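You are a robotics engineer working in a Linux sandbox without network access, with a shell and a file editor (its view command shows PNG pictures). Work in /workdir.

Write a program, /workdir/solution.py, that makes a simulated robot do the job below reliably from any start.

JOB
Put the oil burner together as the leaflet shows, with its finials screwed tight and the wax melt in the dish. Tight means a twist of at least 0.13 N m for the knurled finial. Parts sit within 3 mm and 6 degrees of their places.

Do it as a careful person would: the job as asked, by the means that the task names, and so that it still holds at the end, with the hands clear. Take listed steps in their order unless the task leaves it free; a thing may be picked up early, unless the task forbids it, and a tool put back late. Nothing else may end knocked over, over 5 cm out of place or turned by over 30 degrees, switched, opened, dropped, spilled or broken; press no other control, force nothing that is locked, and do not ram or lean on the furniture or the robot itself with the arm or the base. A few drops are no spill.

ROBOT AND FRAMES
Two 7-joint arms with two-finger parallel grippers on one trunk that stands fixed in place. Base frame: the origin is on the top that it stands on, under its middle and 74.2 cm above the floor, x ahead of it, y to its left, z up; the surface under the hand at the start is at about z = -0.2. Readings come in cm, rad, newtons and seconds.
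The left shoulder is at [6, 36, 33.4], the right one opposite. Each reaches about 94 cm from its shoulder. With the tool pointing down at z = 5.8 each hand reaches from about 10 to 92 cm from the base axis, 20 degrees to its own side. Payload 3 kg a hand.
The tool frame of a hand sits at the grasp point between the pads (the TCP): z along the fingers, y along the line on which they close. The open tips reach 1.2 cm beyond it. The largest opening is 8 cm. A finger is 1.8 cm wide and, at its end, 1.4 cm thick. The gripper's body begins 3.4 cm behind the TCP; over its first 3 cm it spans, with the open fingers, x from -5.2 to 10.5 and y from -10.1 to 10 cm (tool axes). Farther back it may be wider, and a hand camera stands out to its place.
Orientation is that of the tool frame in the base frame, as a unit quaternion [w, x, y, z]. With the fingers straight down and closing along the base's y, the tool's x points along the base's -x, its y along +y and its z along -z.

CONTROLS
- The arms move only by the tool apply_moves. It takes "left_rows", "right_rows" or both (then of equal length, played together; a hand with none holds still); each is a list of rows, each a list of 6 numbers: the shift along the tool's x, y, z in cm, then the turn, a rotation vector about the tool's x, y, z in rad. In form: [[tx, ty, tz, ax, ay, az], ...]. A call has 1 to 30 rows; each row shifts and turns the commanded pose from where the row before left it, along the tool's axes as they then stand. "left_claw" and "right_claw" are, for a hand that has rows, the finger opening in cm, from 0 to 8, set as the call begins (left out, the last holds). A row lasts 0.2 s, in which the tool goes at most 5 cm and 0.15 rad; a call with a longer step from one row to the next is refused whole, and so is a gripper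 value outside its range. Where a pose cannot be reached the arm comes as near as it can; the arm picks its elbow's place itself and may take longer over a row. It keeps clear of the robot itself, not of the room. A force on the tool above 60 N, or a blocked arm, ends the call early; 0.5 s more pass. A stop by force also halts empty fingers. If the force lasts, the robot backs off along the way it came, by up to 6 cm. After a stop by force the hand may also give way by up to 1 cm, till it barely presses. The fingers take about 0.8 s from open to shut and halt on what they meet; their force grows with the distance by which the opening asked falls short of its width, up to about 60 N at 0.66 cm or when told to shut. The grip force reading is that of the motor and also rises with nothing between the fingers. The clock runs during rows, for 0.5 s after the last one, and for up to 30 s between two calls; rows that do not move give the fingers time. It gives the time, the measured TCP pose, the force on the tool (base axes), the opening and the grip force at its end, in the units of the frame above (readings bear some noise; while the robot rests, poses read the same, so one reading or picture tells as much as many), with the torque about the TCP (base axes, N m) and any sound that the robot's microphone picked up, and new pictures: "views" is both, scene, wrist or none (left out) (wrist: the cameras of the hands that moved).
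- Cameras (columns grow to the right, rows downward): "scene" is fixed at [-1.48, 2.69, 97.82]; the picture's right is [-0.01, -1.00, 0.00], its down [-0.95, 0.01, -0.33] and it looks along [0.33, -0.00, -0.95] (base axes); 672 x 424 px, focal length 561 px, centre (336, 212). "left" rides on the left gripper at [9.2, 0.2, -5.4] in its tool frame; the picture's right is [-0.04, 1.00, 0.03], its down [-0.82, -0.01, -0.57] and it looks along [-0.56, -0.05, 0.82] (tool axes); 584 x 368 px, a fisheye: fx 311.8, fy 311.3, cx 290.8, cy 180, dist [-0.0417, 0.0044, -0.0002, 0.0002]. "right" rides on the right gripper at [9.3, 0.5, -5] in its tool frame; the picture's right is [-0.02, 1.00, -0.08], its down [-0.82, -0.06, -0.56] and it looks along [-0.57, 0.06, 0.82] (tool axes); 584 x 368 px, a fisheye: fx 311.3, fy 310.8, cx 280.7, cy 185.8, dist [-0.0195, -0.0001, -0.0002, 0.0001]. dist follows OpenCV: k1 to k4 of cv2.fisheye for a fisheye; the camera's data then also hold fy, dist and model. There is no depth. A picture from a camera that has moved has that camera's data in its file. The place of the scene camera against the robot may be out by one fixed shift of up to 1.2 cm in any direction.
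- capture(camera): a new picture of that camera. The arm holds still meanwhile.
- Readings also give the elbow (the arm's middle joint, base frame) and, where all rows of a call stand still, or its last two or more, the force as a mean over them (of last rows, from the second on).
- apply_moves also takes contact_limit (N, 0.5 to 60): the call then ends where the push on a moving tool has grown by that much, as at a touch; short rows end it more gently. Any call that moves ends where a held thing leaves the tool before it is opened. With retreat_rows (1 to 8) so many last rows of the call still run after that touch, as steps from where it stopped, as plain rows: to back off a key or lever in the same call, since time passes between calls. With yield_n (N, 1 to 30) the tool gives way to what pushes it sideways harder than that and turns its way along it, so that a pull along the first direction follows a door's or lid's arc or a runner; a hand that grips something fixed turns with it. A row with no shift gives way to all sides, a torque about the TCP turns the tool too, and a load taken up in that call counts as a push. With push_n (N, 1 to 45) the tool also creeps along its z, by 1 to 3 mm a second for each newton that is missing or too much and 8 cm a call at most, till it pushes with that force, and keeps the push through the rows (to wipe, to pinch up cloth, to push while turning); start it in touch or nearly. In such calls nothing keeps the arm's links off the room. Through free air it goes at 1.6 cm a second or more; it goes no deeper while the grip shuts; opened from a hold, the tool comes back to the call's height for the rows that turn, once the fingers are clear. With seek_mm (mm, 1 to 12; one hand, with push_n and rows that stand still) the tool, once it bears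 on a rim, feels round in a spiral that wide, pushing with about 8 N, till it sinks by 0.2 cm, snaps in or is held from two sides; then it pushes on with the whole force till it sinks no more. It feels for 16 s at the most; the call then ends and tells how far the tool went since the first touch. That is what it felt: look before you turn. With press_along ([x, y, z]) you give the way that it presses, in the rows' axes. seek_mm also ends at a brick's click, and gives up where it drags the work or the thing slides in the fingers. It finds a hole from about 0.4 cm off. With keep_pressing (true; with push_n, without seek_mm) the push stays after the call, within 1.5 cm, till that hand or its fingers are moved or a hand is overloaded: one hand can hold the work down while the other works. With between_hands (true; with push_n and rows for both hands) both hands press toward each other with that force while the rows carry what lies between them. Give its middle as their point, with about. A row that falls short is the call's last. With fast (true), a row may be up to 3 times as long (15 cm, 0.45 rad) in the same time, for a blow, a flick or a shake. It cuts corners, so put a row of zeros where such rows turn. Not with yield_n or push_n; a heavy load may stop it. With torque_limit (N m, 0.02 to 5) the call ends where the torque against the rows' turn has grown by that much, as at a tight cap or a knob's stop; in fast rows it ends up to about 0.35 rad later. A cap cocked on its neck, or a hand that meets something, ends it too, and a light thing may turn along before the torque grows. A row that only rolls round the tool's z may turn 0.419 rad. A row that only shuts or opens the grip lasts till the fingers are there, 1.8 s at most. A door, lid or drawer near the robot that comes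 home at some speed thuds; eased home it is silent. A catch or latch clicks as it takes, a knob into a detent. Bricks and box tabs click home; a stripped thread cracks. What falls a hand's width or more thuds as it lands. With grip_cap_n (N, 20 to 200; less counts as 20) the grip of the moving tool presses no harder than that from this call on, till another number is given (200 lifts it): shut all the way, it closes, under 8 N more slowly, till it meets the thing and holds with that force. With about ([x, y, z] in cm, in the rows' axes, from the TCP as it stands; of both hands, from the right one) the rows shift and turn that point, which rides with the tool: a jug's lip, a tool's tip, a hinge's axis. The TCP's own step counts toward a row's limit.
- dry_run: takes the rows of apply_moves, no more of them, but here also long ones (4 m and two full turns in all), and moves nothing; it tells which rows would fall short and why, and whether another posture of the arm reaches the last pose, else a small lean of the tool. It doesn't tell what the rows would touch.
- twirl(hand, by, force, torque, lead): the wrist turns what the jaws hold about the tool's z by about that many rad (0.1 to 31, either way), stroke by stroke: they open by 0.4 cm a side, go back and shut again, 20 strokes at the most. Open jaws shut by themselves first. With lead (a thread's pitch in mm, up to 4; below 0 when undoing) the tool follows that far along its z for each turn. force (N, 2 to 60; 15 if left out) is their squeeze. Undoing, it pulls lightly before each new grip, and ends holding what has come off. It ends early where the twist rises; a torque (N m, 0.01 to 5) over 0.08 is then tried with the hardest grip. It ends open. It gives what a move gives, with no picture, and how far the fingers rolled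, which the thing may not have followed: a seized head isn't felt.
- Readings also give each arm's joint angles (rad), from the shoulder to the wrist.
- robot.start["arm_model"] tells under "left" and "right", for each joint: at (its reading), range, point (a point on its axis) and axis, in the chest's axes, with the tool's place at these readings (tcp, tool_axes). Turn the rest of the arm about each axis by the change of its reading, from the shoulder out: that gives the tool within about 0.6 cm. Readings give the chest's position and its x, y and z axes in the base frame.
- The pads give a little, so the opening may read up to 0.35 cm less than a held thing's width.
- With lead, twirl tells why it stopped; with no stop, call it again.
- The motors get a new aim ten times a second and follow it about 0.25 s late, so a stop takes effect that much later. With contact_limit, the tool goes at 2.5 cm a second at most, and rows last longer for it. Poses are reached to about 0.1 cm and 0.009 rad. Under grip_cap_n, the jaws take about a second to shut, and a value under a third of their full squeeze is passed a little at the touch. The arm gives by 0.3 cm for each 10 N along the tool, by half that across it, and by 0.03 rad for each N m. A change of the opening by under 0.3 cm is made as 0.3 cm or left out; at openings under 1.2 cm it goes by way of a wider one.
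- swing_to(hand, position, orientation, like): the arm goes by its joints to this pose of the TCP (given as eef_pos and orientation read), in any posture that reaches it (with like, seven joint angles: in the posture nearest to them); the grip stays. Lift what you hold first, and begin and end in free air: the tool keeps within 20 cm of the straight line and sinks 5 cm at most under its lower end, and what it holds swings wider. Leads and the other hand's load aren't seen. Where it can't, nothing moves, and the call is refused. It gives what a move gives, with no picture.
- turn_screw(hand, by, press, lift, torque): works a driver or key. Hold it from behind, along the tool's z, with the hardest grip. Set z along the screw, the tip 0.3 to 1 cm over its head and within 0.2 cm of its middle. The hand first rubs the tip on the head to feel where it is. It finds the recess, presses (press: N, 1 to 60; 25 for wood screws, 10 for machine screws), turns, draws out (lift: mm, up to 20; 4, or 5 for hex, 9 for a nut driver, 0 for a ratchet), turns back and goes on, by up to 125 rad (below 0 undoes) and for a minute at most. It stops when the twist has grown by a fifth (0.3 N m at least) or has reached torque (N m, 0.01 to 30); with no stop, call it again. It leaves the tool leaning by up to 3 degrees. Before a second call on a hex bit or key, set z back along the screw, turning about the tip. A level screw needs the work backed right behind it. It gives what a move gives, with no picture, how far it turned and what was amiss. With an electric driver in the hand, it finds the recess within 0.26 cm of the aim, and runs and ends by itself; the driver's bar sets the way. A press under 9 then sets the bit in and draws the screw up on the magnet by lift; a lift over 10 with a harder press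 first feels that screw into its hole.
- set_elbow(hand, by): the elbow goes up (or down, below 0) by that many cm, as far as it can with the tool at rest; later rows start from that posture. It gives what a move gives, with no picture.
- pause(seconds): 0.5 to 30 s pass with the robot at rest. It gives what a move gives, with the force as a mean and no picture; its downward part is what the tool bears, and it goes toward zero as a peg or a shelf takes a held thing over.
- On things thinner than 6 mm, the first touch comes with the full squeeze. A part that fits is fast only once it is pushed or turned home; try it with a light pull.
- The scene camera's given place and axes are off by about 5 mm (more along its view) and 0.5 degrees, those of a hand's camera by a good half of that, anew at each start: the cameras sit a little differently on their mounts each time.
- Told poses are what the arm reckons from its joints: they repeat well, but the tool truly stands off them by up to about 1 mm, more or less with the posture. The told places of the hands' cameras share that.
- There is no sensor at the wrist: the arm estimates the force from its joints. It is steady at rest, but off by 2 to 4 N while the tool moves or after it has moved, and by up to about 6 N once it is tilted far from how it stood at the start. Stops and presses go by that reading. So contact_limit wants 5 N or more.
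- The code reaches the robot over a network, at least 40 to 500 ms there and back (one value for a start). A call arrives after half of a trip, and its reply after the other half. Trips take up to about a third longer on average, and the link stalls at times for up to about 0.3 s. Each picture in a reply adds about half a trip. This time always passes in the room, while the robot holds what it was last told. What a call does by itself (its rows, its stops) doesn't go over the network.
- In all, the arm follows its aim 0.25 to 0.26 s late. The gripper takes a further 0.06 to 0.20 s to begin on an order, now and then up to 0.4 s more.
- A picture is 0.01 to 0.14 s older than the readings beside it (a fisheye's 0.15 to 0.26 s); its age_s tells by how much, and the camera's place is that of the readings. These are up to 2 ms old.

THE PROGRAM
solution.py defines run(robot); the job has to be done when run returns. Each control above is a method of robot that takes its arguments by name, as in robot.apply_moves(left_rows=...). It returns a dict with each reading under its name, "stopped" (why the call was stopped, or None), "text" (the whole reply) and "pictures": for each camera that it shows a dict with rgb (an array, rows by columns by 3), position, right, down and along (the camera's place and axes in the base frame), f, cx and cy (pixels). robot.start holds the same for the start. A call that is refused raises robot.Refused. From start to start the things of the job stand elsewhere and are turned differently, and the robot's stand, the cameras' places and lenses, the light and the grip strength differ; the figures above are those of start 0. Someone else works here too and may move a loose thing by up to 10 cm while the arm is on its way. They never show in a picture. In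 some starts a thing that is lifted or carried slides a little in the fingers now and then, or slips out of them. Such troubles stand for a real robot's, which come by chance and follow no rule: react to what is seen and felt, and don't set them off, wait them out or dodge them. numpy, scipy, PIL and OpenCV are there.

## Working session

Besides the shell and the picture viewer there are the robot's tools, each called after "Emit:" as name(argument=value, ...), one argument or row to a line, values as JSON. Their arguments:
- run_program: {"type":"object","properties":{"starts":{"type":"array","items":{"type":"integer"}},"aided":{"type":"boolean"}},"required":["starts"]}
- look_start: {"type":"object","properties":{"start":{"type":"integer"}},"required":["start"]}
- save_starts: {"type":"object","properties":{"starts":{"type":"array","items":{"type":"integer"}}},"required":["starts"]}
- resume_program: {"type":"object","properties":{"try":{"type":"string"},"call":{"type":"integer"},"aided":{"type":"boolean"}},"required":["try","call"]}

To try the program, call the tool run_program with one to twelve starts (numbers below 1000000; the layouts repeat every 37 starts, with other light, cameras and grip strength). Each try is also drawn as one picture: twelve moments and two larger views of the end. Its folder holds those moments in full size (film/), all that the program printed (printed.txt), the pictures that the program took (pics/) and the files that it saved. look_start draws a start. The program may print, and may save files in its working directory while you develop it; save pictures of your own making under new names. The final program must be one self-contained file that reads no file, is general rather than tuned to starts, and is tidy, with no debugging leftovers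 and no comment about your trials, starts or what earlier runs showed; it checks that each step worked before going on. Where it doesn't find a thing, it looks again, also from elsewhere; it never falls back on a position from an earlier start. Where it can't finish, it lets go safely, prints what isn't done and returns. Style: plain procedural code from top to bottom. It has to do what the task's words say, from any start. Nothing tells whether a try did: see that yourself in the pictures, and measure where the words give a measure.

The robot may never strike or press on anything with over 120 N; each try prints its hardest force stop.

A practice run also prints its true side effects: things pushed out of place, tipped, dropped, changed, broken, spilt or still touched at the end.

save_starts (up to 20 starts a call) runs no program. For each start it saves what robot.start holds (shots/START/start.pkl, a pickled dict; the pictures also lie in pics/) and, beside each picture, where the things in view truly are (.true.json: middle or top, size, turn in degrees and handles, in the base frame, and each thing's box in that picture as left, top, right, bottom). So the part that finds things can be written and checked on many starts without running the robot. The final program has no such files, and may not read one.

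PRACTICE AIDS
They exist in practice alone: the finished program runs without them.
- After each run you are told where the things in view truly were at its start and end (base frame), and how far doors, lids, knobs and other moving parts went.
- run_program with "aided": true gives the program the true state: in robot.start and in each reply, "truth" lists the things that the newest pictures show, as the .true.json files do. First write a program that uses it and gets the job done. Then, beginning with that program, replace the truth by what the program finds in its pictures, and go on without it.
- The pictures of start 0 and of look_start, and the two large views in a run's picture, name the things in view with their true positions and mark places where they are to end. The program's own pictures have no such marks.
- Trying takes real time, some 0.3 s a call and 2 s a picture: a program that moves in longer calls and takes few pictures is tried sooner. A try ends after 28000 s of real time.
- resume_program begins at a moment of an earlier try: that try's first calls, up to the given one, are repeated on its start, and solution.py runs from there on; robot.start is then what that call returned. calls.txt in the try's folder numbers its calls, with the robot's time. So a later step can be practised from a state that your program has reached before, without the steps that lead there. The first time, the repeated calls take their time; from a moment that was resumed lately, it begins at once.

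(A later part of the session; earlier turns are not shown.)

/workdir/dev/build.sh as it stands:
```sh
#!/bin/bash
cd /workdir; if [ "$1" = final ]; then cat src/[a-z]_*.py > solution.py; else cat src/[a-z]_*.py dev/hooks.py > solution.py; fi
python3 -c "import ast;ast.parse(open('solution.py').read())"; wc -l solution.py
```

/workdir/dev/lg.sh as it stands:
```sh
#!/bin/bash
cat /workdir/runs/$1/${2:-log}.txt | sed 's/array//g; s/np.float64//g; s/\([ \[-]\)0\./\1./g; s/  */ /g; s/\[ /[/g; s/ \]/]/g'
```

```bash
cd /workdir/dev; ./build.sh; awk 'length>120' ../src/*.py | wc -l
```

```text
1706 solution.py
0
```

Emit:
run_program(
  starts=[41,73,111,112,113,114,115,116,117,118,119,120],
  aided=true,
)

```text
start 41: the program ran to its end; ended at 1365 s after 764 calls; force stops 0; side effects: none; picture: runs/028_start41/film.png
truly, at the start (base frame, cm): candle cup middle [20.7, -9.1, 1.7], turned -164.0 degrees; pink tea light middle [14.7, -0.4, 0.8], turned 97.0 degrees; glass wind shield middle [35.5, -29.6, 2.6], turned -141.0 degrees; brass dish ring middle [34.4, 26.5, 2.0], turned -85.0 degrees; wooden column middle [23.1, 21.4, 4.4], turned -137.0 degrees; wooden column middle [25.0, 23.6, 4.4], turned 118.0 degrees; wooden column middle [22.5, 32.1, 4.4], turned 98.0 degrees; ceramic dish middle [19.4, -32.5, 1.0], turned -125.0 degrees; lavender wax melt middle [42.3, 7.2, 1.7], turned 7.0 degrees; knurled finial middle [15.4, -18.7, 1.0], turned -70.0 degrees; knurled finial middle [42.7, -7.2, 1.9], turned 113.0 degrees; knurled finial middle [52.2, -13.5, 1.0], turned -171.0 degrees; oil burner leaflet middle [58.5, 12.0, 13.3], turned -85.0 degrees; light bulb middle [61.7, -19.0, 5.2], turned -177.0 degrees; blue t-shirt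 middle [40.3, 55.0, 2.8], its own corners (two of the hem, then the upper outer ends) [[33.9, 56.5, 0.2], [37.2, 47.9, 0.2], [40.3, 45.3, 0.1], [35.5, 63.0, 0.1]], the middle of its top edge [50.4, 53.4, 0.2], 20% lying open; spray bottle trigger middle [85.5, 47.1, 33.5], turned to -0.0 degrees (shut 0.0, open 20.0)
truly, at the end (base frame, cm): brass dish ring middle [27.2, 8.1, 9.7], turned 32.0 degrees; wooden column middle [25.4, 11.1, 5.9], turned -160.0 degrees; wooden column middle [32.1, 7.4, 5.9], turned 90.0 degrees; wooden column middle [25.6, 3.3, 5.9], turned 31.0 degrees; ceramic dish middle [27.7, 7.2, 10.2], turned 39.0 degrees; lavender wax melt middle [27.7, 7.2, 11.1], turned 29.0 degrees; knurled finial middle [25.3, 11.0, 10.9], turned -87.0 degrees; knurled finial middle [32.2, 7.4, 10.9], turned -146.0 degrees; knurled finial middle [25.6, 3.3, 10.9], turned 98.0 degrees; marble burner base middle [27.7, 7.3, 5.8], turned -88.0 degrees; green work board middle [31.0, 7.4, 1.1], turned -87.0 degrees; oil burner leaflet middle [58.5, 12.0, 13.3], turned -85.0 degrees; blue t-shirt middle [40.3, 55.0, 2.8], its own corners (two of the hem, then the upper outer ends) [[33.9, 56.5, 0.2], [37.2, 47.9, 0.2], [40.3, 45.3, 0.1], [35.5, 63.0, 0.1]], the middle of its top edge [50.4, 53.4, 0.2], 20% lying open
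truly, parts that move: spray bottle trigger turns from 0 (shut) to 20 (open) degrees: -0 at the start, -0 to -0 on the way, -0 at the end
column: the column is no longer where it was
ring: the ring slipped out of the fingers
ring: the ring does not go home
finial: the arm does not reach the finial this way
fitted 12 clock 1364.5 cpu 114

start 73: the program ran to its end; ended at 242 s after 112 calls; force stops 0; side effects: none; picture: runs/028_start73/film.png
truly, at the start (base frame, cm): candle cup middle [23.4, -18.4, 1.4], turned 123.0 degrees; pink tea light middle [12.9, -10.2, 0.5], turned -159.0 degrees; glass wind shield middle [16.6, -43.6, 2.3], turned 163.0 degrees; brass dish ring middle [39.7, 13.7, 1.7], turned -88.0 degrees; wooden column middle [27.5, 8.0, 4.0], turned -163.0 degrees; wooden column middle [27.6, 15.5, 4.0], turned 150.0 degrees; wooden column middle [27.5, 20.4, 4.0], turned -79.0 degrees; ceramic dish middle [35.9, -23.0, 1.5], turned -148.0 degrees; lavender wax melt middle [43.7, -28.0, 1.4], turned -174.0 degrees; knurled finial middle [39.9, -14.4, 1.6], turned 23.0 degrees; knurled finial middle [24.0, -31.1, 1.6], turned 75.0 degrees; knurled finial middle [41.3, -24.0, 1.6], turned 171.0 degrees; spray bottle middle [91.5, 37.4, 24.2], turned -21.0 degrees; blue t-shirt middle [46.9, 41.9, 2.5], its own corners (two of the hem, then the upper outer ends) [[40.7, 43.8, -0.1], [43.3, 35.0, -0.1], [46.2, 32.2, -0.2], [42.7, 50.2, -0.2]], the middle of its top edge [56.8, 39.5, -0.1], 20% lying open; oil burner leaflet middle [60.9, -6.1, 13.0], turned -88.0 degrees; wash powder box middle [42.5, -54.3, 8.2], turned -56.0 degrees
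truly, at the end (base frame, cm): candle cup middle [30.9, -4.6, 2.9], turned 102.0 degrees; pink tea light middle [31.0, -4.6, 3.8], turned 120.0 degrees; glass wind shield middle [19.0, -46.4, 2.3], turned 163.0 degrees; brass dish ring middle [39.7, 13.7, 1.7], turned -88.0 degrees; wooden column middle [27.5, 8.0, 4.0], turned -163.0 degrees; wooden column middle [27.6, 15.5, 4.0], turned 150.0 degrees; wooden column middle [27.5, 20.4, 4.0], turned -79.0 degrees; ceramic dish middle [35.9, -23.0, 1.5], turned -148.0 degrees; lavender wax melt middle [43.7, -28.0, 1.4], turned -174.0 degrees; knurled finial middle [39.9, -14.4, 1.6], turned 23.0 degrees; knurled finial middle [24.0, -31.1, 1.6], turned 75.0 degrees; knurled finial middle [41.3, -24.0, 1.6], turned 171.0 degrees; wash powder box middle [42.5, -54.3, 8.2], turned -56.0 degrees
shield: there is no clear way for the arm
Stopped: the shield could not be fitted. Not done: shield, column, column, column, ring, finial, finial, finial, dish, melt
there is no clear way for the arm
fitted 2 clock 241.6 cpu 62

start 111: the program ran to its end; ended at 1029 s after 606 calls; force stops 0; side effects: none; picture: runs/028_start111/film.png
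truly, at the start (base frame, cm): candle cup middle [25.7, -12.8, 1.5], turned -102.0 degrees; pink tea light middle [12.2, -11.7, 0.6], turned 45.0 degrees; glass wind shield middle [40.2, 13.8, 3.3], turned 165.0 degrees; brass dish ring middle [36.6, 24.3, 1.8], turned 89.0 degrees; wooden column middle [24.7, 17.7, 4.2], turned -57.0 degrees; wooden column middle [24.5, 23.2, 4.2], turned 152.0 degrees; wooden column middle [25.5, 26.8, 4.2], turned -128.0 degrees; ceramic dish middle [40.9, -31.4, 0.8], turned -69.0 degrees; lavender wax melt middle [27.0, -22.9, 1.5], turned -121.0 degrees; knurled finial middle [47.2, -14.5, 1.2], turned -6.0 degrees; knurled finial middle [40.8, -7.5, 1.7], turned -60.0 degrees; knurled finial middle [9.0, -21.7, 0.8], turned 62.0 degrees; oil burner leaflet middle [60.3, 9.4, 13.0], turned -88.0 degrees; blue t-shirt middle [41.7, 52.6, 2.6], its own corners (two of the hem, then the upper outer ends) [[35.3, 54.1, -0.1], [38.6, 45.5, -0.1], [41.8, 43.0, -0.1], [36.9, 60.6, -0.1]], the middle of its top edge [51.8, 51.0, -0.1], 20% lying open; spray bottle middle [84.6, 45.8, 24.3], turned -67.0 degrees; spray bottle trigger middle [83.2, 49.2, 33.3], turned to -0.0 degrees (shut 0.0, open 20.0)
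truly, at the end (base frame, cm): glass wind shield middle [29.2, 5.1, 4.8], turned 147.0 degrees; brass dish ring middle [28.8, 4.2, 9.5], turned 152.0 degrees; wooden column middle [26.8, 8.9, 5.7], turned 75.0 degrees; wooden column middle [27.1, 1.1, 5.7], turned -95.0 degrees; ceramic dish middle [29.3, 5.1, 10.0], turned 75.0 degrees; lavender wax melt middle [29.2, 5.1, 10.9], turned -89.0 degrees; knurled finial middle [26.8, 8.9, 10.7], turned 98.0 degrees; knurled finial middle [33.7, 5.2, 10.7], turned -102.0 degrees; knurled finial middle [27.1, 1.1, 10.7], turned -89.0 degrees; marble burner base middle [29.2, 5.1, 5.7], turned -88.0 degrees; green work board middle [32.6, 5.2, 0.9], turned -87.0 degrees; oil burner leaflet middle [60.3, 9.4, 13.0], turned -88.0 degrees; blue t-shirt middle [41.7, 52.6, 2.6], its own corners (two of the hem, then the upper outer ends) [[35.3, 54.1, -0.1], [38.6, 45.5, -0.1], [41.8, 43.0, -0.1], [36.9, 60.6, -0.1]], the middle of its top edge [51.8, 51.0, -0.1], 20% lying open; starch box middle [22.2, 49.9, 6.3], turned 123.0 degrees
truly, parts that move: spray bottle trigger turns from 0 (shut) to 20 (open) degrees: -0 at the start, -0 to -0 on the way, -0 at the end
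cup: the fingers missed the cup
fitted 12 clock 1028.8 cpu 65

start 112: the program ran to its end; ended at 1163 s after 645 calls; force stops 0; side effects: none; picture: runs/028_start112/film.png
truly, at the start (base frame, cm): candle cup middle [8.1, -15.8, -0.1], turned 144.0 degrees; pink tea light middle [23.3, -29.6, 0.7], turned 18.0 degrees; glass wind shield middle [31.9, -28.2, 2.5], turned -143.0 degrees; brass dish ring middle [34.9, 10.4, 1.0], turned 89.0 degrees; wooden column middle [23.2, 4.5, 3.4], turned -124.0 degrees; wooden column middle [23.8, 11.0, 3.4], turned -33.0 degrees; wooden column middle [23.4, 16.3, 3.4], turned -1.0 degrees; ceramic dish middle [17.7, -46.5, 0.0], turned 93.0 degrees; lavender wax melt middle [40.1, -14.5, 0.8], turned 94.0 degrees; knurled finial middle [41.6, -31.2, 0.9], turned -36.0 degrees; knurled finial middle [36.1, -16.8, 0.9], turned -153.0 degrees; knurled finial middle [32.7, -43.2, 0.1], turned 41.0 degrees; spray bottle trigger middle [77.4, 39.6, 32.6], turned to -0.0 degrees (shut 0.0, open 20.0); spray bottle middle [80.4, 37.5, 23.6], turned -34.0 degrees; sealed water bottle middle [51.9, -51.3, 9.8], turned -22.0 degrees; oil burner leaflet middle [57.7, -7.8, 12.3], turned -93.0 degrees
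truly, at the end (base frame, cm): brass dish ring middle [27.0, -7.4, 8.6], turned 31.0 degrees; wooden column middle [25.2, -4.5, 4.9], turned -134.0 degrees; wooden column middle [25.4, -12.2, 4.9], turned 118.0 degrees; ceramic dish middle [27.5, -8.3, 9.1], turned 65.0 degrees; lavender wax melt middle [27.6, -8.3, 10.0], turned 64.0 degrees; knurled finial middle [31.9, -8.2, 9.8], turned 178.0 degrees; knurled finial middle [25.3, -12.2, 9.8], turned -66.0 degrees; knurled finial middle [25.2, -4.5, 9.8], turned 135.0 degrees; marble burner base middle [27.5, -8.3, 4.8], turned -89.0 degrees; green work board middle [30.8, -8.2, 0.1], turned -88.0 degrees; oil burner leaflet middle [57.7, -7.8, 12.3], turned -93.0 degrees
truly, parts that move: spray bottle trigger turns from 0 (shut) to 20 (open) degrees: -0 at the start, -0 to -0 on the way, -0 at the end; clothes peg jaw turns from 0 (shut) to 21 (open) degrees: -0 at the start, -0 to -0 on the way, -0 at the end
finial: the finial slipped out of the fingers
fitted 12 clock 1163.3 cpu 77

start 113: the program ran to its end; ended at 993 s after 587 calls; force stops 0; side effects: none; picture: runs/028_start113/film.png
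truly, at the start (base frame, cm): candle cup middle [14.2, 7.4, 0.3], turned -7.0 degrees; pink tea light middle [17.6, -21.8, 0.9], turned 152.0 degrees; glass wind shield middle [41.1, 7.3, 3.0], turned 22.0 degrees; brass dish ring middle [36.3, 19.7, 1.5], turned 88.0 degrees; wooden column middle [24.2, 14.9, 4.0], turned -121.0 degrees; wooden column middle [25.0, 19.0, 4.0], turned -88.0 degrees; wooden column middle [26.1, 25.0, 4.0], turned -34.0 degrees; ceramic dish middle [31.8, -13.4, 1.3], turned 70.0 degrees; lavender wax melt middle [40.7, -27.1, 1.2], turned -131.0 degrees; knurled finial middle [38.2, -36.1, 0.5], turned -88.0 degrees; knurled finial middle [31.0, -37.2, 0.5], turned -59.0 degrees; knurled finial middle [21.1, -28.3, 1.4], turned 133.0 degrees; oil burner leaflet middle [58.4, 3.8, 12.7], turned -87.0 degrees; blue t-shirt middle [43.0, 47.0, 2.2], its own corners (two of the hem, then the upper outer ends) [[36.7, 48.8, -0.4], [39.5, 40.1, -0.4], [42.5, 37.4, -0.5], [38.6, 55.3, -0.5]], the middle of its top edge [53.0, 44.9, -0.4], 20% lying open; clothes peg middle [85.7, -24.7, 10.9], turned 111.0 degrees; clothes peg jaw middle [86.6, -24.5, 10.9], turned to -0.0 degrees (shut 0.0, open 21.0)
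truly, at the end (base frame, cm): glass wind shield middle [27.8, 0.2, 4.6], turned 34.0 degrees; brass dish ring middle [27.3, 1.1, 9.5], turned 30.0 degrees; wooden column middle [32.4, 0.2, 5.6], turned -82.0 degrees; wooden column middle [25.4, 4.3, 5.6], turned -136.0 degrees; wooden column middle [25.4, -3.8, 5.6], turned -115.0 degrees; ceramic dish middle [27.8, 0.4, 10.1], turned 141.0 degrees; lavender wax melt middle [27.9, 0.3, 11.0], turned -120.0 degrees; knurled finial middle [32.4, 0.2, 10.8], turned 122.0 degrees; knurled finial middle [25.4, 4.3, 10.8], turned 160.0 degrees; knurled finial middle [25.4, -3.8, 10.8], turned -20.0 degrees; marble burner base middle [27.8, 0.2, 5.5], turned -90.0 degrees; green work board middle [31.3, 0.2, 0.5], turned -90.0 degrees; oil burner leaflet middle [58.4, 3.8, 12.7], turned -87.0 degrees; blue t-shirt middle [43.0, 47.0, 2.2], its own corners (two of the hem, then the upper outer ends) [[36.7, 48.8, -0.4], [39.5, 40.1, -0.4], [42.5, 37.4, -0.5], [38.6, 55.3, -0.5]], the middle of its top edge [53.0, 44.9, -0.4], 20% lying open
truly, parts that move: clothes peg jaw turns from 0 (shut) to 21 (open) degrees: -0 at the start, -0 to -0 on the way, -0 at the end; clothes peg jaw turns from 0 (shut) to 21 (open) degrees: -0 at the start, -0 to -0 on the way, -0 at the end; clothes peg jaw turns from 0 (shut) to 21 (open) degrees: -0 at the start, -0 to -0 on the way, -0 at the end; spray bottle trigger turns from 0 (shut) to 20 (open) degrees: -0 at the start, -0 to -0 on the way, -0 at the end
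shield: the fingers missed the shield
fitted 12 clock 992.6 cpu 67

start 114: the program ran to its end; ended at 1201 s after 585 calls; force stops 0; side effects: none; picture: runs/028_start114/film.png
truly, at the start (base frame, cm): candle cup middle [13.3, 10.5, 0.5], turned -8.0 degrees; pink tea light middle [13.9, -13.5, 0.4], turned -64.0 degrees; glass wind shield middle [36.3, -29.2, 2.2], turned -73.0 degrees; brass dish ring middle [33.0, 24.0, 1.6], turned 86.0 degrees; wooden column middle [21.8, 18.9, 4.0], turned 139.0 degrees; wooden column middle [20.1, 22.6, 4.0], turned 85.0 degrees; wooden column middle [19.9, 29.0, 4.0], turned 136.0 degrees; ceramic dish middle [34.8, -9.6, 1.5], turned 82.0 degrees; lavender wax melt middle [54.1, -17.7, 0.5], turned -143.0 degrees; knurled finial middle [21.8, -27.8, 0.7], turned 100.0 degrees; knurled finial middle [39.7, 12.9, 1.5], turned 27.0 degrees; knurled finial middle [26.3, -31.8, 0.7], turned 94.0 degrees; oil burner leaflet middle [56.8, 8.2, 12.9], turned -82.0 degrees; blue t-shirt middle [37.6, 53.1, 2.4], its own corners (two of the hem, then the upper outer ends) [[31.1, 54.3, -0.2], [34.8, 45.9, -0.2], [38.1, 43.5, -0.2], [32.4, 60.9, -0.2]], the middle of its top edge [47.7, 51.9, -0.2], 20% lying open; spray bottle middle [78.6, 50.7, 24.1], turned -57.0 degrees; light bulb middle [58.4, -30.2, 4.9], turned -2.0 degrees
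truly, at the end (base frame, cm): candle cup middle [27.4, 5.0, 2.8], turned 170.0 degrees; glass wind shield middle [27.3, 5.0, 4.5], turned -77.0 degrees; brass dish ring middle [26.8, 5.8, 9.1], turned 36.0 degrees; wooden column middle [31.7, 5.5, 5.5], turned -176.0 degrees; wooden column middle [24.8, 8.6, 5.5], turned 51.0 degrees; wooden column middle [25.5, 1.0, 5.5], turned -150.0 degrees; ceramic dish middle [27.4, 5.0, 9.7], turned 127.0 degrees; lavender wax melt middle [27.4, 5.0, 10.5], turned -7.0 degrees; knurled finial middle [25.6, 1.0, 10.3], turned -93.0 degrees; knurled finial middle [31.7, 5.4, 10.3], turned 163.0 degrees; knurled finial middle [24.8, 8.6, 10.3], turned -90.0 degrees; marble burner base middle [27.3, 5.0, 5.4], turned -84.0 degrees; green work board middle [30.6, 5.3, 0.7], turned -85.0 degrees; oil burner leaflet middle [56.8, 8.2, 12.9], turned -82.0 degrees; blue t-shirt middle [37.6, 53.1, 2.4], its own corners (two of the hem, then the upper outer ends) [[31.1, 54.3, -0.2], [34.8, 45.9, -0.2], [38.1, 43.5, -0.2], [32.4, 60.9, -0.2]], the middle of its top edge [47.7, 51.9, -0.2], 20% lying open
truly, parts that move: spray bottle trigger turns from 0 (shut) to 20 (open) degrees: -0 at the start, -0 to -0 on the way, -0 at the end
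tea light: the arm does not reach the tea light this way
fitted 12 clock 1200.9 cpu 72

start 115: the program ran to its end; ended at 1218 s after 586 calls; force stops 0; side effects: none; picture: runs/028_start115/film.png
truly, at the start (base frame, cm): candle cup middle [20.7, -9.1, 1.7], turned -164.0 degrees; pink tea light middle [14.7, -0.4, 0.8], turned 97.0 degrees; glass wind shield middle [35.5, -29.6, 2.6], turned -141.0 degrees; brass dish ring middle [34.4, 26.5, 2.0], turned -85.0 degrees; wooden column middle [23.1, 21.4, 4.4], turned -137.0 degrees; wooden column middle [25.0, 23.6, 4.4], turned 118.0 degrees; wooden column middle [22.5, 32.1, 4.4], turned 98.0 degrees; ceramic dish middle [19.4, -32.5, 1.0], turned -125.0 degrees; lavender wax melt middle [42.3, 7.2, 1.7], turned 7.0 degrees; knurled finial middle [15.4, -18.7, 1.0], turned -70.0 degrees; knurled finial middle [42.7, -7.2, 1.9], turned 113.0 degrees; knurled finial middle [52.2, -13.5, 1.0], turned -171.0 degrees; oil burner leaflet middle [58.5, 12.0, 13.3], turned -85.0 degrees; light bulb middle [61.7, -19.0, 5.2], turned -177.0 degrees; spray bottle trigger middle [85.5, 47.1, 33.5], turned to -0.0 degrees (shut 0.0, open 20.0); blue t-shirt middle [40.3, 55.0, 2.8], its own corners (two of the hem, then the upper outer ends) [[33.9, 56.5, 0.2], [37.2, 47.9, 0.2], [40.3, 45.3, 0.1], [35.5, 63.0, 0.1]], the middle of its top edge [50.4, 53.4, 0.2], 20% lying open
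truly, at the end (base frame, cm): brass dish ring middle [28.8, 7.6, 9.7], turned -87.0 degrees; wooden column middle [32.2, 7.7, 5.9], turned -180.0 degrees; wooden column middle [25.4, 11.3, 5.9], turned 90.0 degrees; wooden column middle [25.7, 3.5, 5.9], turned 22.0 degrees; ceramic dish middle [27.8, 7.6, 10.2], turned -14.0 degrees; lavender wax melt middle [27.9, 7.5, 11.1], turned 32.0 degrees; knurled finial middle [25.4, 11.3, 10.9], turned -147.0 degrees; knurled finial middle [32.2, 7.7, 10.9], turned 59.0 degrees; knurled finial middle [25.7, 3.5, 10.9], turned -42.0 degrees; marble burner base middle [27.8, 7.5, 5.8], turned -88.0 degrees; green work board middle [31.1, 7.6, 1.1], turned -87.0 degrees; oil burner leaflet middle [58.5, 12.0, 13.3], turned -85.0 degrees; blue t-shirt middle [40.3, 55.0, 2.8], its own corners (two of the hem, then the upper outer ends) [[33.9, 56.5, 0.2], [37.2, 47.9, 0.2], [40.3, 45.3, 0.1], [35.5, 63.0, 0.1]], the middle of its top edge [50.4, 53.4, 0.2], 20% lying open
truly, parts that move: spray bottle trigger turns from 0 (shut) to 20 (open) degrees: -0 at the start, -0 to -0 on the way, -0 at the end
ring: the ring slipped out of the fingers
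finial: the fingers missed the finial
fitted 12 clock 1218.0 cpu 71

start 116: the program ran to its end; ended at 945 s after 555 calls; force stops 0; side effects: none; picture: runs/028_start116/film.png
truly, at the start (base frame, cm): candle cup middle [30.1, 6.3, 1.1], turned 107.0 degrees; pink tea light middle [12.6, -18.4, 0.2], turned 179.0 degrees; glass wind shield middle [38.3, 2.8, 2.9], turned 45.0 degrees; brass dish ring middle [34.6, 16.8, 1.4], turned 100.0 degrees; wooden column middle [24.4, 10.1, 3.8], turned 10.0 degrees; wooden column middle [23.2, 14.8, 3.8], turned 59.0 degrees; wooden column middle [21.7, 21.3, 3.8], turned -11.0 degrees; ceramic dish middle [20.4, -38.9, 0.4], turned -129.0 degrees; lavender wax melt middle [38.9, -10.4, 1.1], turned -104.0 degrees; knurled finial middle [29.0, -30.4, 1.3], turned 112.0 degrees; knurled finial middle [41.9, -15.7, 1.3], turned -37.0 degrees; knurled finial middle [28.8, -43.9, 0.4], turned 38.0 degrees; spray bottle trigger middle [87.0, 42.0, 32.9], turned to -0.0 degrees (shut 0.0, open 20.0); oil burner leaflet middle [58.6, -2.9, 12.6], turned -85.0 degrees; spray bottle middle [88.5, 38.7, 23.9], turned -64.0 degrees; blue t-shirt middle [39.1, 44.8, 2.2], its own corners (two of the hem, then the upper outer ends) [[32.6, 46.0, -0.5], [36.3, 37.6, -0.5], [39.6, 35.2, -0.5], [33.9, 52.6, -0.5]], the middle of its top edge [49.2, 43.7, -0.4], 20% lying open
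truly, at the end (base frame, cm): candle cup middle [28.8, -3.3, 2.6], turned 13.0 degrees; glass wind shield middle [28.8, -3.3, 4.4], turned 31.0 degrees; brass dish ring middle [28.4, -4.2, 9.1], turned 156.0 degrees; wooden column middle [33.2, -2.9, 5.4], turned 25.0 degrees; wooden column middle [26.9, -7.4, 5.4], turned -15.0 degrees; ceramic dish middle [28.9, -3.3, 9.7], turned -77.0 degrees; lavender wax melt middle [28.7, -3.3, 10.6], turned -158.0 degrees; knurled finial middle [26.1, 0.4, 10.4], turned 37.0 degrees; knurled finial middle [33.2, -2.9, 10.4], turned -104.0 degrees; knurled finial middle [26.9, -7.4, 10.4], turned -69.0 degrees; marble burner base middle [28.8, -3.3, 5.3], turned -84.0 degrees; green work board middle [32.1, -3.0, 0.5], turned -85.0 degrees; oil burner leaflet middle [58.6, -2.9, 12.6], turned -85.0 degrees; blue t-shirt middle [39.1, 44.8, 2.2], its own corners (two of the hem, then the upper outer ends) [[32.6, 46.0, -0.5], [36.3, 37.6, -0.5], [39.6, 35.2, -0.5], [33.9, 52.6, -0.5]], the middle of its top edge [49.2, 43.7, -0.4], 20% lying open
truly, parts that move: spray bottle trigger turns from 0 (shut) to 20 (open) degrees: -0 at the start, -0 to -0 on the way, -0 at the end
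fitted 12 clock 945.3 cpu 63

start 117: the program ran to its end; ended at 1252 s after 631 calls; force stops 0; side effects: none; picture: runs/028_start117/film.png
truly, at the start (base frame, cm): candle cup middle [14.1, -5.5, -0.1], turned 178.0 degrees; pink tea light middle [29.4, -1.6, 0.7], turned 104.0 degrees; glass wind shield middle [35.6, -5.5, 2.6], turned -38.0 degrees; brass dish ring middle [40.0, 27.4, 1.1], turned 79.0 degrees; wooden column middle [25.3, 23.2, 3.6], turned -51.0 degrees; wooden column middle [25.3, 28.8, 3.6], turned -134.0 degrees; wooden column middle [29.9, 32.5, 3.6], turned -79.0 degrees; knurled finial middle [42.8, -9.4, 1.0], turned -48.0 degrees; knurled finial middle [50.0, -19.5, 0.1], turned -77.0 degrees; knurled finial middle [16.0, -16.7, 0.1], turned 71.0 degrees; oil burner leaflet middle [58.4, 7.0, 12.3], turned -96.0 degrees; blue t-shirt middle [48.5, 54.1, 1.8], its own corners (two of the hem, then the upper outer ends) [[42.4, 56.4, -0.8], [44.5, 47.5, -0.8], [47.3, 44.5, -0.9], [44.8, 62.7, -0.9]], the middle of its top edge [58.3, 51.2, -0.8], 20% lying open; clothes peg jaw middle [87.2, -23.9, 10.6], turned to -0.0 degrees (shut 0.0, open 21.0); hand soap dispenser middle [63.7, -28.7, 7.9], turned -59.0 degrees; clothes peg middle [87.0, -24.9, 10.6], turned 171.0 degrees; clothes peg jaw middle [94.3, -16.5, 10.6], turned to -0.0 degrees (shut 0.0, open 21.0)
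truly, at the end (base frame, cm): candle cup middle [29.7, 8.5, 2.4], turned 153.0 degrees; pink tea light middle [29.7, 8.5, 3.4], turned 159.0 degrees; glass wind shield middle [29.7, 8.6, 4.2], turned -43.0 degrees; brass dish ring middle [29.1, 7.7, 9.0], turned 145.0 degrees; wooden column middle [34.3, 8.2, 5.2], turned -75.0 degrees; wooden column middle [27.7, 12.8, 5.2], turned -61.0 degrees; wooden column middle [27.0, 4.7, 5.2], turned -72.0 degrees; ceramic dish middle [29.6, 8.6, 9.6], turned -88.0 degrees; lavender wax melt middle [29.7, 8.6, 10.5], turned -153.0 degrees; knurled finial middle [34.3, 8.2, 10.3], turned -6.0 degrees; knurled finial middle [27.7, 12.7, 10.3], turned -95.0 degrees; knurled finial middle [27.1, 4.7, 10.3], turned -163.0 degrees; marble burner base middle [29.7, 8.5, 5.1], turned -95.0 degrees; green work board middle [33.2, 8.3, 0.1], turned -95.0 degrees; oil burner leaflet middle [58.4, 7.0, 12.3], turned -96.0 degrees; blue t-shirt middle [48.5, 54.1, 1.8], its own corners (two of the hem, then the upper outer ends) [[42.4, 56.4, -0.8], [44.5, 47.5, -0.8], [47.3, 44.5, -0.9], [44.8, 62.7, -0.9]], the middle of its top edge [58.3, 51.2, -0.8], 20% lying open
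truly, parts that move: clothes peg jaw turns from 0 (shut) to 21 (open) degrees: -0 at the start, -0 to -0 on the way, -0 at the end; clothes peg jaw turns from 0 (shut) to 21 (open) degrees: -0 at the start, -0 to -0 on the way, -0 at the end
finial: the finial slipped out of the fingers
fitted 12 clock 1252.0 cpu 77

start 118: the program ran to its end; ended at 921 s after 530 calls; force stops 0; side effects: none; picture: runs/028_start118/film.png
truly, at the start (base frame, cm): candle cup middle [10.3, 0.0, 0.0], turned 61.0 degrees; pink tea light middle [18.4, -14.4, -0.1], turned 170.0 degrees; glass wind shield middle [36.0, -3.0, 2.6], turned 146.0 degrees; brass dish ring middle [36.7, 27.3, 1.1], turned -61.0 degrees; wooden column middle [25.1, 22.6, 3.5], turned -57.0 degrees; wooden column middle [23.2, 26.9, 3.5], turned -145.0 degrees; wooden column middle [23.4, 33.4, 3.5], turned 115.0 degrees; ceramic dish middle [36.9, -26.9, 0.1], turned 57.0 degrees; lavender wax melt middle [45.5, -16.3, 0.8], turned 159.0 degrees; knurled finial middle [40.0, -5.3, 1.0], turned -54.0 degrees; knurled finial middle [54.2, -19.9, 0.2], turned -173.0 degrees; knurled finial middle [45.6, -5.3, 1.0], turned 154.0 degrees; oil burner leaflet middle [60.5, 13.2, 12.4], turned -83.0 degrees; clothes peg jaw middle [87.4, -15.5, 10.7], turned to -0.0 degrees (shut 0.0, open 21.0); clothes peg jaw middle [89.8, -7.1, 10.7], turned to -0.0 degrees (shut 0.0, open 21.0); clothes peg middle [87.0, -16.4, 10.7], turned 162.0 degrees
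truly, at the end (base frame, cm): candle cup middle [30.0, 8.1, 2.3], turned -19.0 degrees; glass wind shield middle [30.0, 8.1, 4.1], turned 161.0 degrees; brass dish ring middle [30.9, 8.1, 8.7], turned -85.0 degrees; wooden column middle [34.4, 8.4, 5.0], turned -101.0 degrees; wooden column middle [27.5, 11.7, 5.0], turned 161.0 degrees; wooden column middle [28.1, 4.0, 5.0], turned 50.0 degrees; ceramic dish middle [30.0, 8.0, 9.2], turned 112.0 degrees; lavender wax melt middle [30.0, 8.1, 10.1], turned 154.0 degrees; knurled finial middle [28.1, 4.0, 9.9], turned -25.0 degrees; knurled finial middle [27.5, 11.7, 9.9], turned -121.0 degrees; knurled finial middle [34.4, 8.4, 9.9], turned -130.0 degrees; marble burner base middle [30.0, 8.0, 4.9], turned -85.0 degrees; green work board middle [33.3, 8.4, 0.2], turned -85.0 degrees; oil burner leaflet middle [60.5, 13.2, 12.4], turned -83.0 degrees; blue t-shirt middle [40.8, 56.1, 1.9], its own corners (two of the hem, then the upper outer ends) [[34.4, 57.3, -0.7], [38.0, 48.9, -0.7], [41.2, 46.4, -0.8], [35.8, 63.9, -0.8]], the middle of its top edge [50.9, 54.8, -0.7], 20% lying open; cleanser dispenser middle [17.2, 52.0, 8.0], turned -7.0 degrees
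truly, parts that move: clothes peg jaw turns from 0 (shut) to 21 (open) degrees: -0 at the start, -0 to -0 on the way, -0 at the end; clothes peg jaw turns from 0 (shut) to 21 (open) degrees: -0 at the start, -0 to -0 on the way, -0 at the end
fitted 12 clock 921.3 cpu 59

start 119: the program ran to its end; ended at 1232 s after 630 calls; force stops 0; side effects: none; picture: runs/028_start119/film.png
truly, at the start (base frame, cm): candle cup middle [26.8, -8.7, 1.4], turned -54.0 degrees; glass wind shield middle [30.1, -31.9, 2.3], turned 78.0 degrees; brass dish ring middle [36.1, 24.0, 1.7], turned -98.0 degrees; wooden column middle [23.7, 18.0, 4.2], turned 126.0 degrees; wooden column middle [22.8, 24.2, 4.2], turned 84.0 degrees; wooden column middle [25.7, 29.0, 4.2], turned -59.0 degrees; ceramic dish middle [29.1, -18.4, 1.6], turned 87.0 degrees; lavender wax melt middle [33.0, -11.2, 1.4], turned -52.0 degrees; knurled finial middle [35.5, -4.5, 1.6], turned -93.0 degrees; knurled finial middle [21.0, -29.1, 0.7], turned -124.0 degrees; knurled finial middle [16.1, -23.7, 1.6], turned -148.0 degrees; blue t-shirt middle [44.4, 50.7, 2.5], its own corners (two of the hem, then the upper outer ends) [[38.3, 52.8, -0.2], [40.6, 44.0, -0.2], [43.5, 41.1, -0.2], [40.5, 59.1, -0.2]], the middle of its top edge [54.3, 48.0, -0.1], 20% lying open; oil burner leaflet middle [55.8, -0.4, 12.9], turned -94.0 degrees; deodorant can middle [62.4, 32.9, 8.0], turned -146.0 degrees; clothes peg jaw middle [85.0, -25.1, 11.2], turned to -0.0 degrees (shut 0.0, open 21.0); clothes peg middle [84.6, -26.0, 11.2], turned 159.0 degrees
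truly, at the end (base frame, cm): candle cup middle [26.7, 4.7, 3.0], turned -49.0 degrees; pink tea light middle [26.7, 4.6, 4.0], turned 68.0 degrees; glass wind shield middle [26.7, 4.7, 4.8], turned 121.0 degrees; brass dish ring middle [27.7, 4.7, 9.5], turned -94.0 degrees; wooden column middle [31.3, 4.4, 5.7], turned 91.0 degrees; wooden column middle [24.7, 8.8, 5.7], turned 61.0 degrees; wooden column middle [24.2, 1.0, 5.7], turned -34.0 degrees; ceramic dish middle [26.8, 4.8, 10.1], turned 112.0 degrees; lavender wax melt middle [26.7, 4.8, 11.0], turned -77.0 degrees; knurled finial middle [31.3, 4.4, 10.8], turned -151.0 degrees; knurled finial middle [24.2, 1.0, 10.8], turned -120.0 degrees; knurled finial middle [24.7, 8.8, 10.8], turned -129.0 degrees; marble burner base middle [26.7, 4.7, 5.6], turned -94.0 degrees; green work board middle [30.1, 4.5, 0.8], turned -93.0 degrees; oil burner leaflet middle [55.8, -0.4, 12.9], turned -94.0 degrees; blue t-shirt middle [44.4, 50.7, 2.5], its own corners (two of the hem, then the upper outer ends) [[38.3, 52.8, -0.2], [40.6, 44.0, -0.2], [43.5, 41.1, -0.2], [40.5, 59.1, -0.2]], the middle of its top edge [54.3, 48.0, -0.1], 20% lying open
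truly, parts that move: clothes peg jaw turns from 0 (shut) to 21 (open) degrees: -0 at the start, -0 to -0 on the way, -0 at the end; clothes peg jaw turns from 0 (shut) to 21 (open) degrees: -0 at the start, -0 to -0 on the way, -0 at the end; clothes peg jaw turns from 0 (shut) to 21 (open) degrees: -0 at the start, -0 to -0 on the way, -0 at the end
fitted 12 clock 1232.1 cpu 75

start 120: the program ran to its end; ended at 947 s after 573 calls; force stops 0; side effects: none; picture: runs/028_start120/film.png
truly, at the start (base frame, cm): candle cup middle [14.9, -19.3, 0.6], turned 106.0 degrees; pink tea light middle [22.3, -16.0, 1.4], turned -15.0 degrees; glass wind shield middle [49.4, -33.9, 2.4], turned -179.0 degrees; brass dish ring middle [40.2, 15.3, 1.8], turned -87.0 degrees; wooden column middle [28.6, 10.7, 4.3], turned 24.0 degrees; wooden column middle [30.4, 13.9, 4.3], turned -1.0 degrees; wooden column middle [27.5, 23.9, 4.3], turned -65.0 degrees; ceramic dish middle [31.4, -24.1, 1.6], turned -80.0 degrees; lavender wax melt middle [44.2, -18.0, 1.5], turned 24.0 degrees; knurled finial middle [41.8, -1.1, 1.7], turned -65.0 degrees; knurled finial middle [24.3, -40.3, 0.8], turned 107.0 degrees; knurled finial middle [38.7, -34.0, 1.7], turned -76.0 degrees; oil burner leaflet middle [62.9, -2.0, 13.0], turned -95.0 degrees; blue t-shirt middle [48.8, 42.1, 2.5], its own corners (two of the hem, then the upper outer ends) [[42.6, 44.3, -0.1], [44.9, 35.4, -0.1], [47.8, 32.5, -0.2], [45.0, 50.6, -0.2]], the middle of its top edge [58.6, 39.4, -0.1], 20% lying open; clothes peg jaw middle [82.5, -38.8, 11.3], turned to -0.0 degrees (shut 0.0, open 21.0); clothes peg middle [82.5, -39.7, 11.2], turned -174.0 degrees
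truly, at the end (base frame, cm): pink tea light middle [30.9, -4.0, 4.1], turned -49.0 degrees; glass wind shield middle [30.8, -3.9, 4.9], turned 158.0 degrees; brass dish ring middle [31.8, -4.0, 9.8], turned -94.0 degrees; wooden column middle [28.8, 0.3, 5.9], turned -15.0 degrees; wooden column middle [35.4, -4.2, 5.9], turned -26.0 degrees; wooden column middle [28.2, -7.8, 5.9], turned -66.0 degrees; ceramic dish middle [30.8, -3.9, 10.3], turned -54.0 degrees; lavender wax melt middle [30.8, -3.9, 11.3], turned 80.0 degrees; knurled finial middle [35.5, -4.2, 11.1], turned -80.0 degrees; knurled finial middle [28.2, -7.7, 11.1], turned 31.0 degrees; knurled finial middle [28.8, 0.3, 11.1], turned -135.0 degrees; marble burner base middle [30.8, -3.9, 5.8], turned -94.0 degrees; green work board middle [34.3, -4.0, 0.8], turned -94.0 degrees; oil burner leaflet middle [62.9, -2.0, 13.0], turned -95.0 degrees; wash powder box middle [24.8, 46.0, 8.2], turned -97.0 degrees
truly, parts that move: clothes peg jaw turns from 0 (shut) to 21 (open) degrees: -0 at the start, -0 to -0 on the way, -0 at the end
fitted 12 clock 946.8 cpu 66
```

```bash
cd /workdir/dev; ./lg.sh 028_start73 | sed -n '/SEAT.*tea/,$p' | cut -c1-230 | uniq -f1 -c | head -20; ./lg.sh 028_start73 trace | tail -16 | cut -c1-200; ./lg.sh 028_start41 | sed -n '/GRASP ring/,/SEAT.*True.*ring/p' | grep -v "^ [dmf]\|stop.*contact" | cut -c1-200 | head -60
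```

```text
      1 165 SEAT #20 (True, ([.01, .02, -.05]), 'tea light[30.87 -4.59 3.72] t0 c0.52 e0.70 err[-.13 .01 -.08] T0')
      1 180 sight #21 shield[16.6 -43.57 2.23] t0 c0.80 e0.81 err[-. .03 -.07] T0
      1 184 sight #22 shield[16.59 -43.57 2.23] t0 c0.85 e0.81 err[-.01 .03 -.07] T0
      1 184 GRASP shield[16.6 -43.57 2.23] t0 c0.86 e0.81 err[-. .03 -.07] T0 direct False room 1.20 tilt 50.00 cost 6.74
      1 193 held 4.81 shield[16.62 -43.54 2.19] t0 c0.86 e0.81 err[.02 .06 -.11] T0
     21 195 SETBACK travel there is no clear way for the arm
      1 234 stop [19.14 -46.66 4.37] [-.7, -.9, 2.1] ['contact_limit'] []
      1 236 stop [19.15 -46.67 4.36] [-.6, -.7, 2.5] ['contact_limit'] []
      1 236 lower 4.70
77 182.8 travel/follow 8[1.21 4.99 1.58 .73 -. -.62] {} p[20.04 -47.59 8.49] q[-.47 .11 -.28 2.81 .12 1.11 .] F[.4 -.4 .9] M[.05 .17 -.04] g6.52 []
78 183.6 close_in/look 1[. . . . . .] {'views': 'wrist'} p[20.03 -47.58 8.48] q[-.47 .11 -.28 2.81 .12 1.11 .] F[. -.4 1.1] M[.21 .05 .09] g6.52 []
79 186.6 take_hold/settle 9[.02 -.01 4.29 -. -. .] {'contact_limit': 8} p[17.92 -45.07 5.71] q[-.46 .17 -.26 2.88 .18 .97 -.03] F[-.4 -1.2 .8] M[.29 -.17 -.03] g6.52 []
80 187.4 take_hold/settle 1[.03 -.02 -.01 -. -. .] {'contact_limit': 8} p[17.92 -45.09 5.72] q[-.46 .17 -.26 2.88 .18 .97 -.03] F[-.5 -1.4 1.] M[.3 -.14 .] g6.52 []
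81 188.4 take_hold/settle 1[.03 -.01 -. . -. -.] {'contact_limit': 8} p[17.85 -45.08 5.77] q[-.47 .17 -.26 2.89 .18 .97 -.04] F[-.5 -.9 1.] M[.19 -.01 -.07] g6.52 []
82 190.8 take_hold/settle 9[.01 -. 2.19 . . -.] {'contact_limit': 8} p[16.83 -43.77 4.41] q[-.46 .21 -.24 2.92 .22 .9 -.06] F[1. -.3 2.] M[.1 .08 -.04] g6.52 []
83 192.6 take_hold/set_gap 1[. . . . . .] {'right_claw': .0, 'grip_cap_n': 25} p[16.82 -43.78 4.37] q[-.46 .21 -.24 2.92 .22 .9 -.06] F[.3 -.9 1.8] M[.17 -.11 .1] g4.81 []
84 194.0 try_step/fetch 4[1.15 . -.97 . . .] {'contact_limit': 15} p[16.79 -43.75 5.87] q[-.46 .14 -.26 2.94 .18 .95 -.03] F[.4 -.9 .8] M[.1 .08 .] g4.81 []
85 195.2 fetch/draw_back 3[-. -. -5. . . .] {} p[19.23 -46.72 9.13] q[-.47 .06 -.29 2.85 .11 1.11 .02] F[.3 -.7 -.1] M[.23 .08 -.08] g4.81 []
86 231.4 leave/lower 30[-2.75 -. 2.31 . . .] {'contact_limit': 6} p[19.18 -46.62 5.5] q[-.46 .21 -.26 2.82 .18 1. -.04] F[.4 -.6 .7] M[.29 .02 .] g4.81 []
87 234.3 leave/lower 30[-2.75 -. 2.31 . . .] {'contact_limit': 6} p[19.14 -46.66 4.37] q[-.52 .26 -.21 2.81 .18 .96 -.05] F[-.7 -.9 2.1] M[.28 -.11 -.13] g4.81 [] STOP stopped in row 12 (right hand): 
88 235.6 leave/lower 30[-2.7 . 2.26 . . .] {'contact_limit': 7} p[19.15 -46.67 4.36] q[-.52 .26 -.21 2.81 .18 .96 -.05] F[-.6 -.7 2.5] M[.09 -.03 -.12] g4.81 [] STOP stopped in row 3 (right hand): the
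89 236.6 let_go/set_gap 1[. . . . . .] {'right_claw': 5.4906461546570995, 'grip_cap_n': 25} p[19.15 -46.67 4.36] q[-.52 .26 -.21 2.81 .18 .96 -.05] F[-.5 -.9 2.2] M[.08 .02 -.12] g5.51 []
90 237.8 leave/let_go 3[1.53 -. -1.28 . . .] {} p[19.16 -46.65 6.37] q[-.51 .17 -.23 2.83 .15 1.02 -.02] F[.4 .2 1.] M[.12 .09 -.05] g5.51 []
91 239.0 leave/let_go 3[3.45 -.01 -2.89 . . -.] {} p[19.16 -46.62 10.86] q[-.51 -.02 -.25 2.86 .09 1.17 .04] F[. -1.2 .8] M[.18 .03 .] g5.51 []
92 241.6 run/leave 10[8.02 .01 -17.12 -. -. .] {} p[24.28 -52.77 27.96] q[-.53 -.27 -.26 2.52 .03 1.75 .12] F[-.1 .4 1.8] M[.11 -.05 -.05] g5.51 []
371 GRASP ring[33.45 26.38 2.03] t0 c0.59 e0.72 err[-.95 -.12 .03] T0 direct True room .45 tilt .00 cost 3.36
378 held 7.17 ring[33.54 26.4 2.01] t0 c0.59 e0.72 err[-.96 -.1 .01] T0
378 square False [.24 . .78]
380 SETBACK play the ring slipped out of the fingers
403 stock #54 [27.7 7.35 2.29] .99 [-.27 -.2 -.41 -. . -.] 
 ring[33.59 26.4 2.09] t0 c0.82 e0.85 err[-.91 -.1 .09] T0 
415 sight #54 ring[33.57 26.37 2.09] t0 c0.79 e0.74 err[-.93 -.13 .09] T0
419 sight #55 ring[33.51 26.38 1.93] t0 c0.74 e0.78 err[-.99 -.12 -.07] T0
419 GRASP ring[33.56 26.39 2.] t0 c0.84 e0.78 err[-.94 -.11 -.] T0 direct True room .45 tilt .00 cost 3.38
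425 held 7.17 ring[33.56 26.44 2.] t0 c0.84 e0.78 err[-.94 -.06 -.] T0
425 square False [-.17 . .77]
435 grip #56 [-.04 -. .33] [. -.49 .78] ring[27.75 7.4 12.41] t0 c0.40 e0.51 err[.35 .9 .01] T0
435 base True [.02 -.03 .] .58
442 lower 1.35
443 grip #57 [-.01 -. -.07] [. -1.52 .2] ring[27.83 7.36 11.02] t2 c0.37 e0.53 err[.33 .86 .02] T0
461 stop [27.87 7.35 11.8] [1.2, 2.4, 2.6] ['push_n', 'seek_mm', 'press_along'] ['the right tool went since the first touch: [.16, .21, -.08]']
464 lower 1.37
466 grip #58 [-.03 . -.06] [-. 1.59 .2] ring[28. 7.46 12.21] t0 c0.29 e0.53 err[.3 .86 .01] T0
466 base True [-.02 .01 .] .54
473 lower 1.43
473 grip #59 [-.05 . -.02] [-. -.86 .93] ring[27.69 7.37 11.05] t1 c0.41 e0.52 err[.29 .87 .05] T0
492 stop [27.79 7.09 11.24] [.5, -.1, 2.0] ['push_n', 'seek_mm', 'press_along'] ['the right tool went since the first touch: [.23, -.04, -.54]']
495 lower .90
497 grip #60 [-.15 -. -.06] [-.19 -7.69 -1.87] ring[27.98 7.49 12.18] t9 c0.32 e0.47 err[.18 .89 .18] T8
497 base True [-.03 .01 .] .55
504 lower 1.56
505 grip #61 [.06 -.01 .02] [.01 9.2 -.13] ring[27.64 7.26 11.15] t0 c0.22 e0.50 err[.24 .86 .15] T1
515 stop [27.64 6.76 11.08] [1.7, .8, .6] ['push_n', 'seek_mm', 'press_along'] ['the right tool went since the first touch: [.21, -.16, -.76]']
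518 lower .73
520 SETBACK try_step the ring does not go home
526 grip #62 [-.59 -. .19] [-.02 -6.55 -.22] ring[39.05 -15.6 5.38] t3 c0.30 e0.45 err[.35 1.1 -.22] T6
533 lower -.15
536 ASIDE ring[38.77 -16.1 1.01] t1 c0.30 e0.45 err[.27 1.1 .01] T0
540 sight #63 ring[38.7 -16.22 1.13] t0 c0.77 e0.84 err[.2 .98 .13] T0
544 sight #64 ring[38.72 -16.21 1.01] t1 c0.31 e0.80 err[.22 .99 .01] T0
544 GRASP ring[38.72 -16.22 1.21] t0 c0.60 e0.64 err[.22 .98 .21] T0 direct True room 1.50 tilt .00 cost 8.03
550 held 7.14 ring[38.73 -16.23 1.19] t0 c0.60 e0.64 err[.23 .97 .19] T0
550 square False [-.2 . 1.28]
557 SETBACK play the ring slipped out of the fingers
563 base True [.02 -.05 .] .64
567 base True [-.01 . .] .65
571 base True [-. -.01 .] .66
571 SEAT #68 None
597 stock #75 [27.66 7.27 2.29] .99 [-.27 -.2 -.41 -. . -.] 
 ring[33.87 -1.47 2.08] t11 c0.90 e0.89 err[-.33 .83 .28] T11 
608 sight #75 ring[33.82 -1.42 2.08] t11 c0.63 e0.76 err[-.38 .88 .28] T11
612 sight #76 ring[33.82 -1.37 1.96] t10 c0.82 e0.76 err[-.38 .93 .16] T11
612 GRASP ring[33.83 -1.4 1.96] t11 c0.78 e0.79 err[-.37 .9 .16] T11 direct False room 1.50 tilt 10.84 cost 5.04
619 held 7.17 ring[33.9 -1.36 1.97] t11 c0.78 e0.79 err[-.4 .84 .17] T11
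619 square False [-.08 . .92]
625 grip #77 [.01 -.01 -.08] [. .24 .42] ring[38.63 -16.22 5.52] t1 c0.65 e0.75 err[.43 .88 .12] T1
630 lower -.10
634 ASIDE ring[38.66 -16.22 1.01] t0 c0.65 e0.75 err[.46 .88 .01] T0
637 sight #78 ring[38.64 -16.28 1.01] t0 c0.61 e0.82 err[.44 .82 .01] T0
641 sight #79 ring[38.71 -16.16 1.] t0 c0.50 e0.79 err[.51 .94 -.] T0
641 GRASP ring[38.66 -16.26 1.11] t0 c0.64 e0.77 err[.46 .84 .11] T0 direct True room 1.50 tilt .21 cost 7.96
648 held 7.11 ring[38.69 -16.28 1.1] t0 c0.64 e0.77 err[.49 .82 .1] T0
648 square False [-.22 -. 1.36]
660 grip #80 [-. . -.02] [. -.1 .16] ring[27.64 7.26 12.75] t0 c0.64 e0.71 err[.54 -.84 .05] T0
660 base True [.05 . .] .63
```

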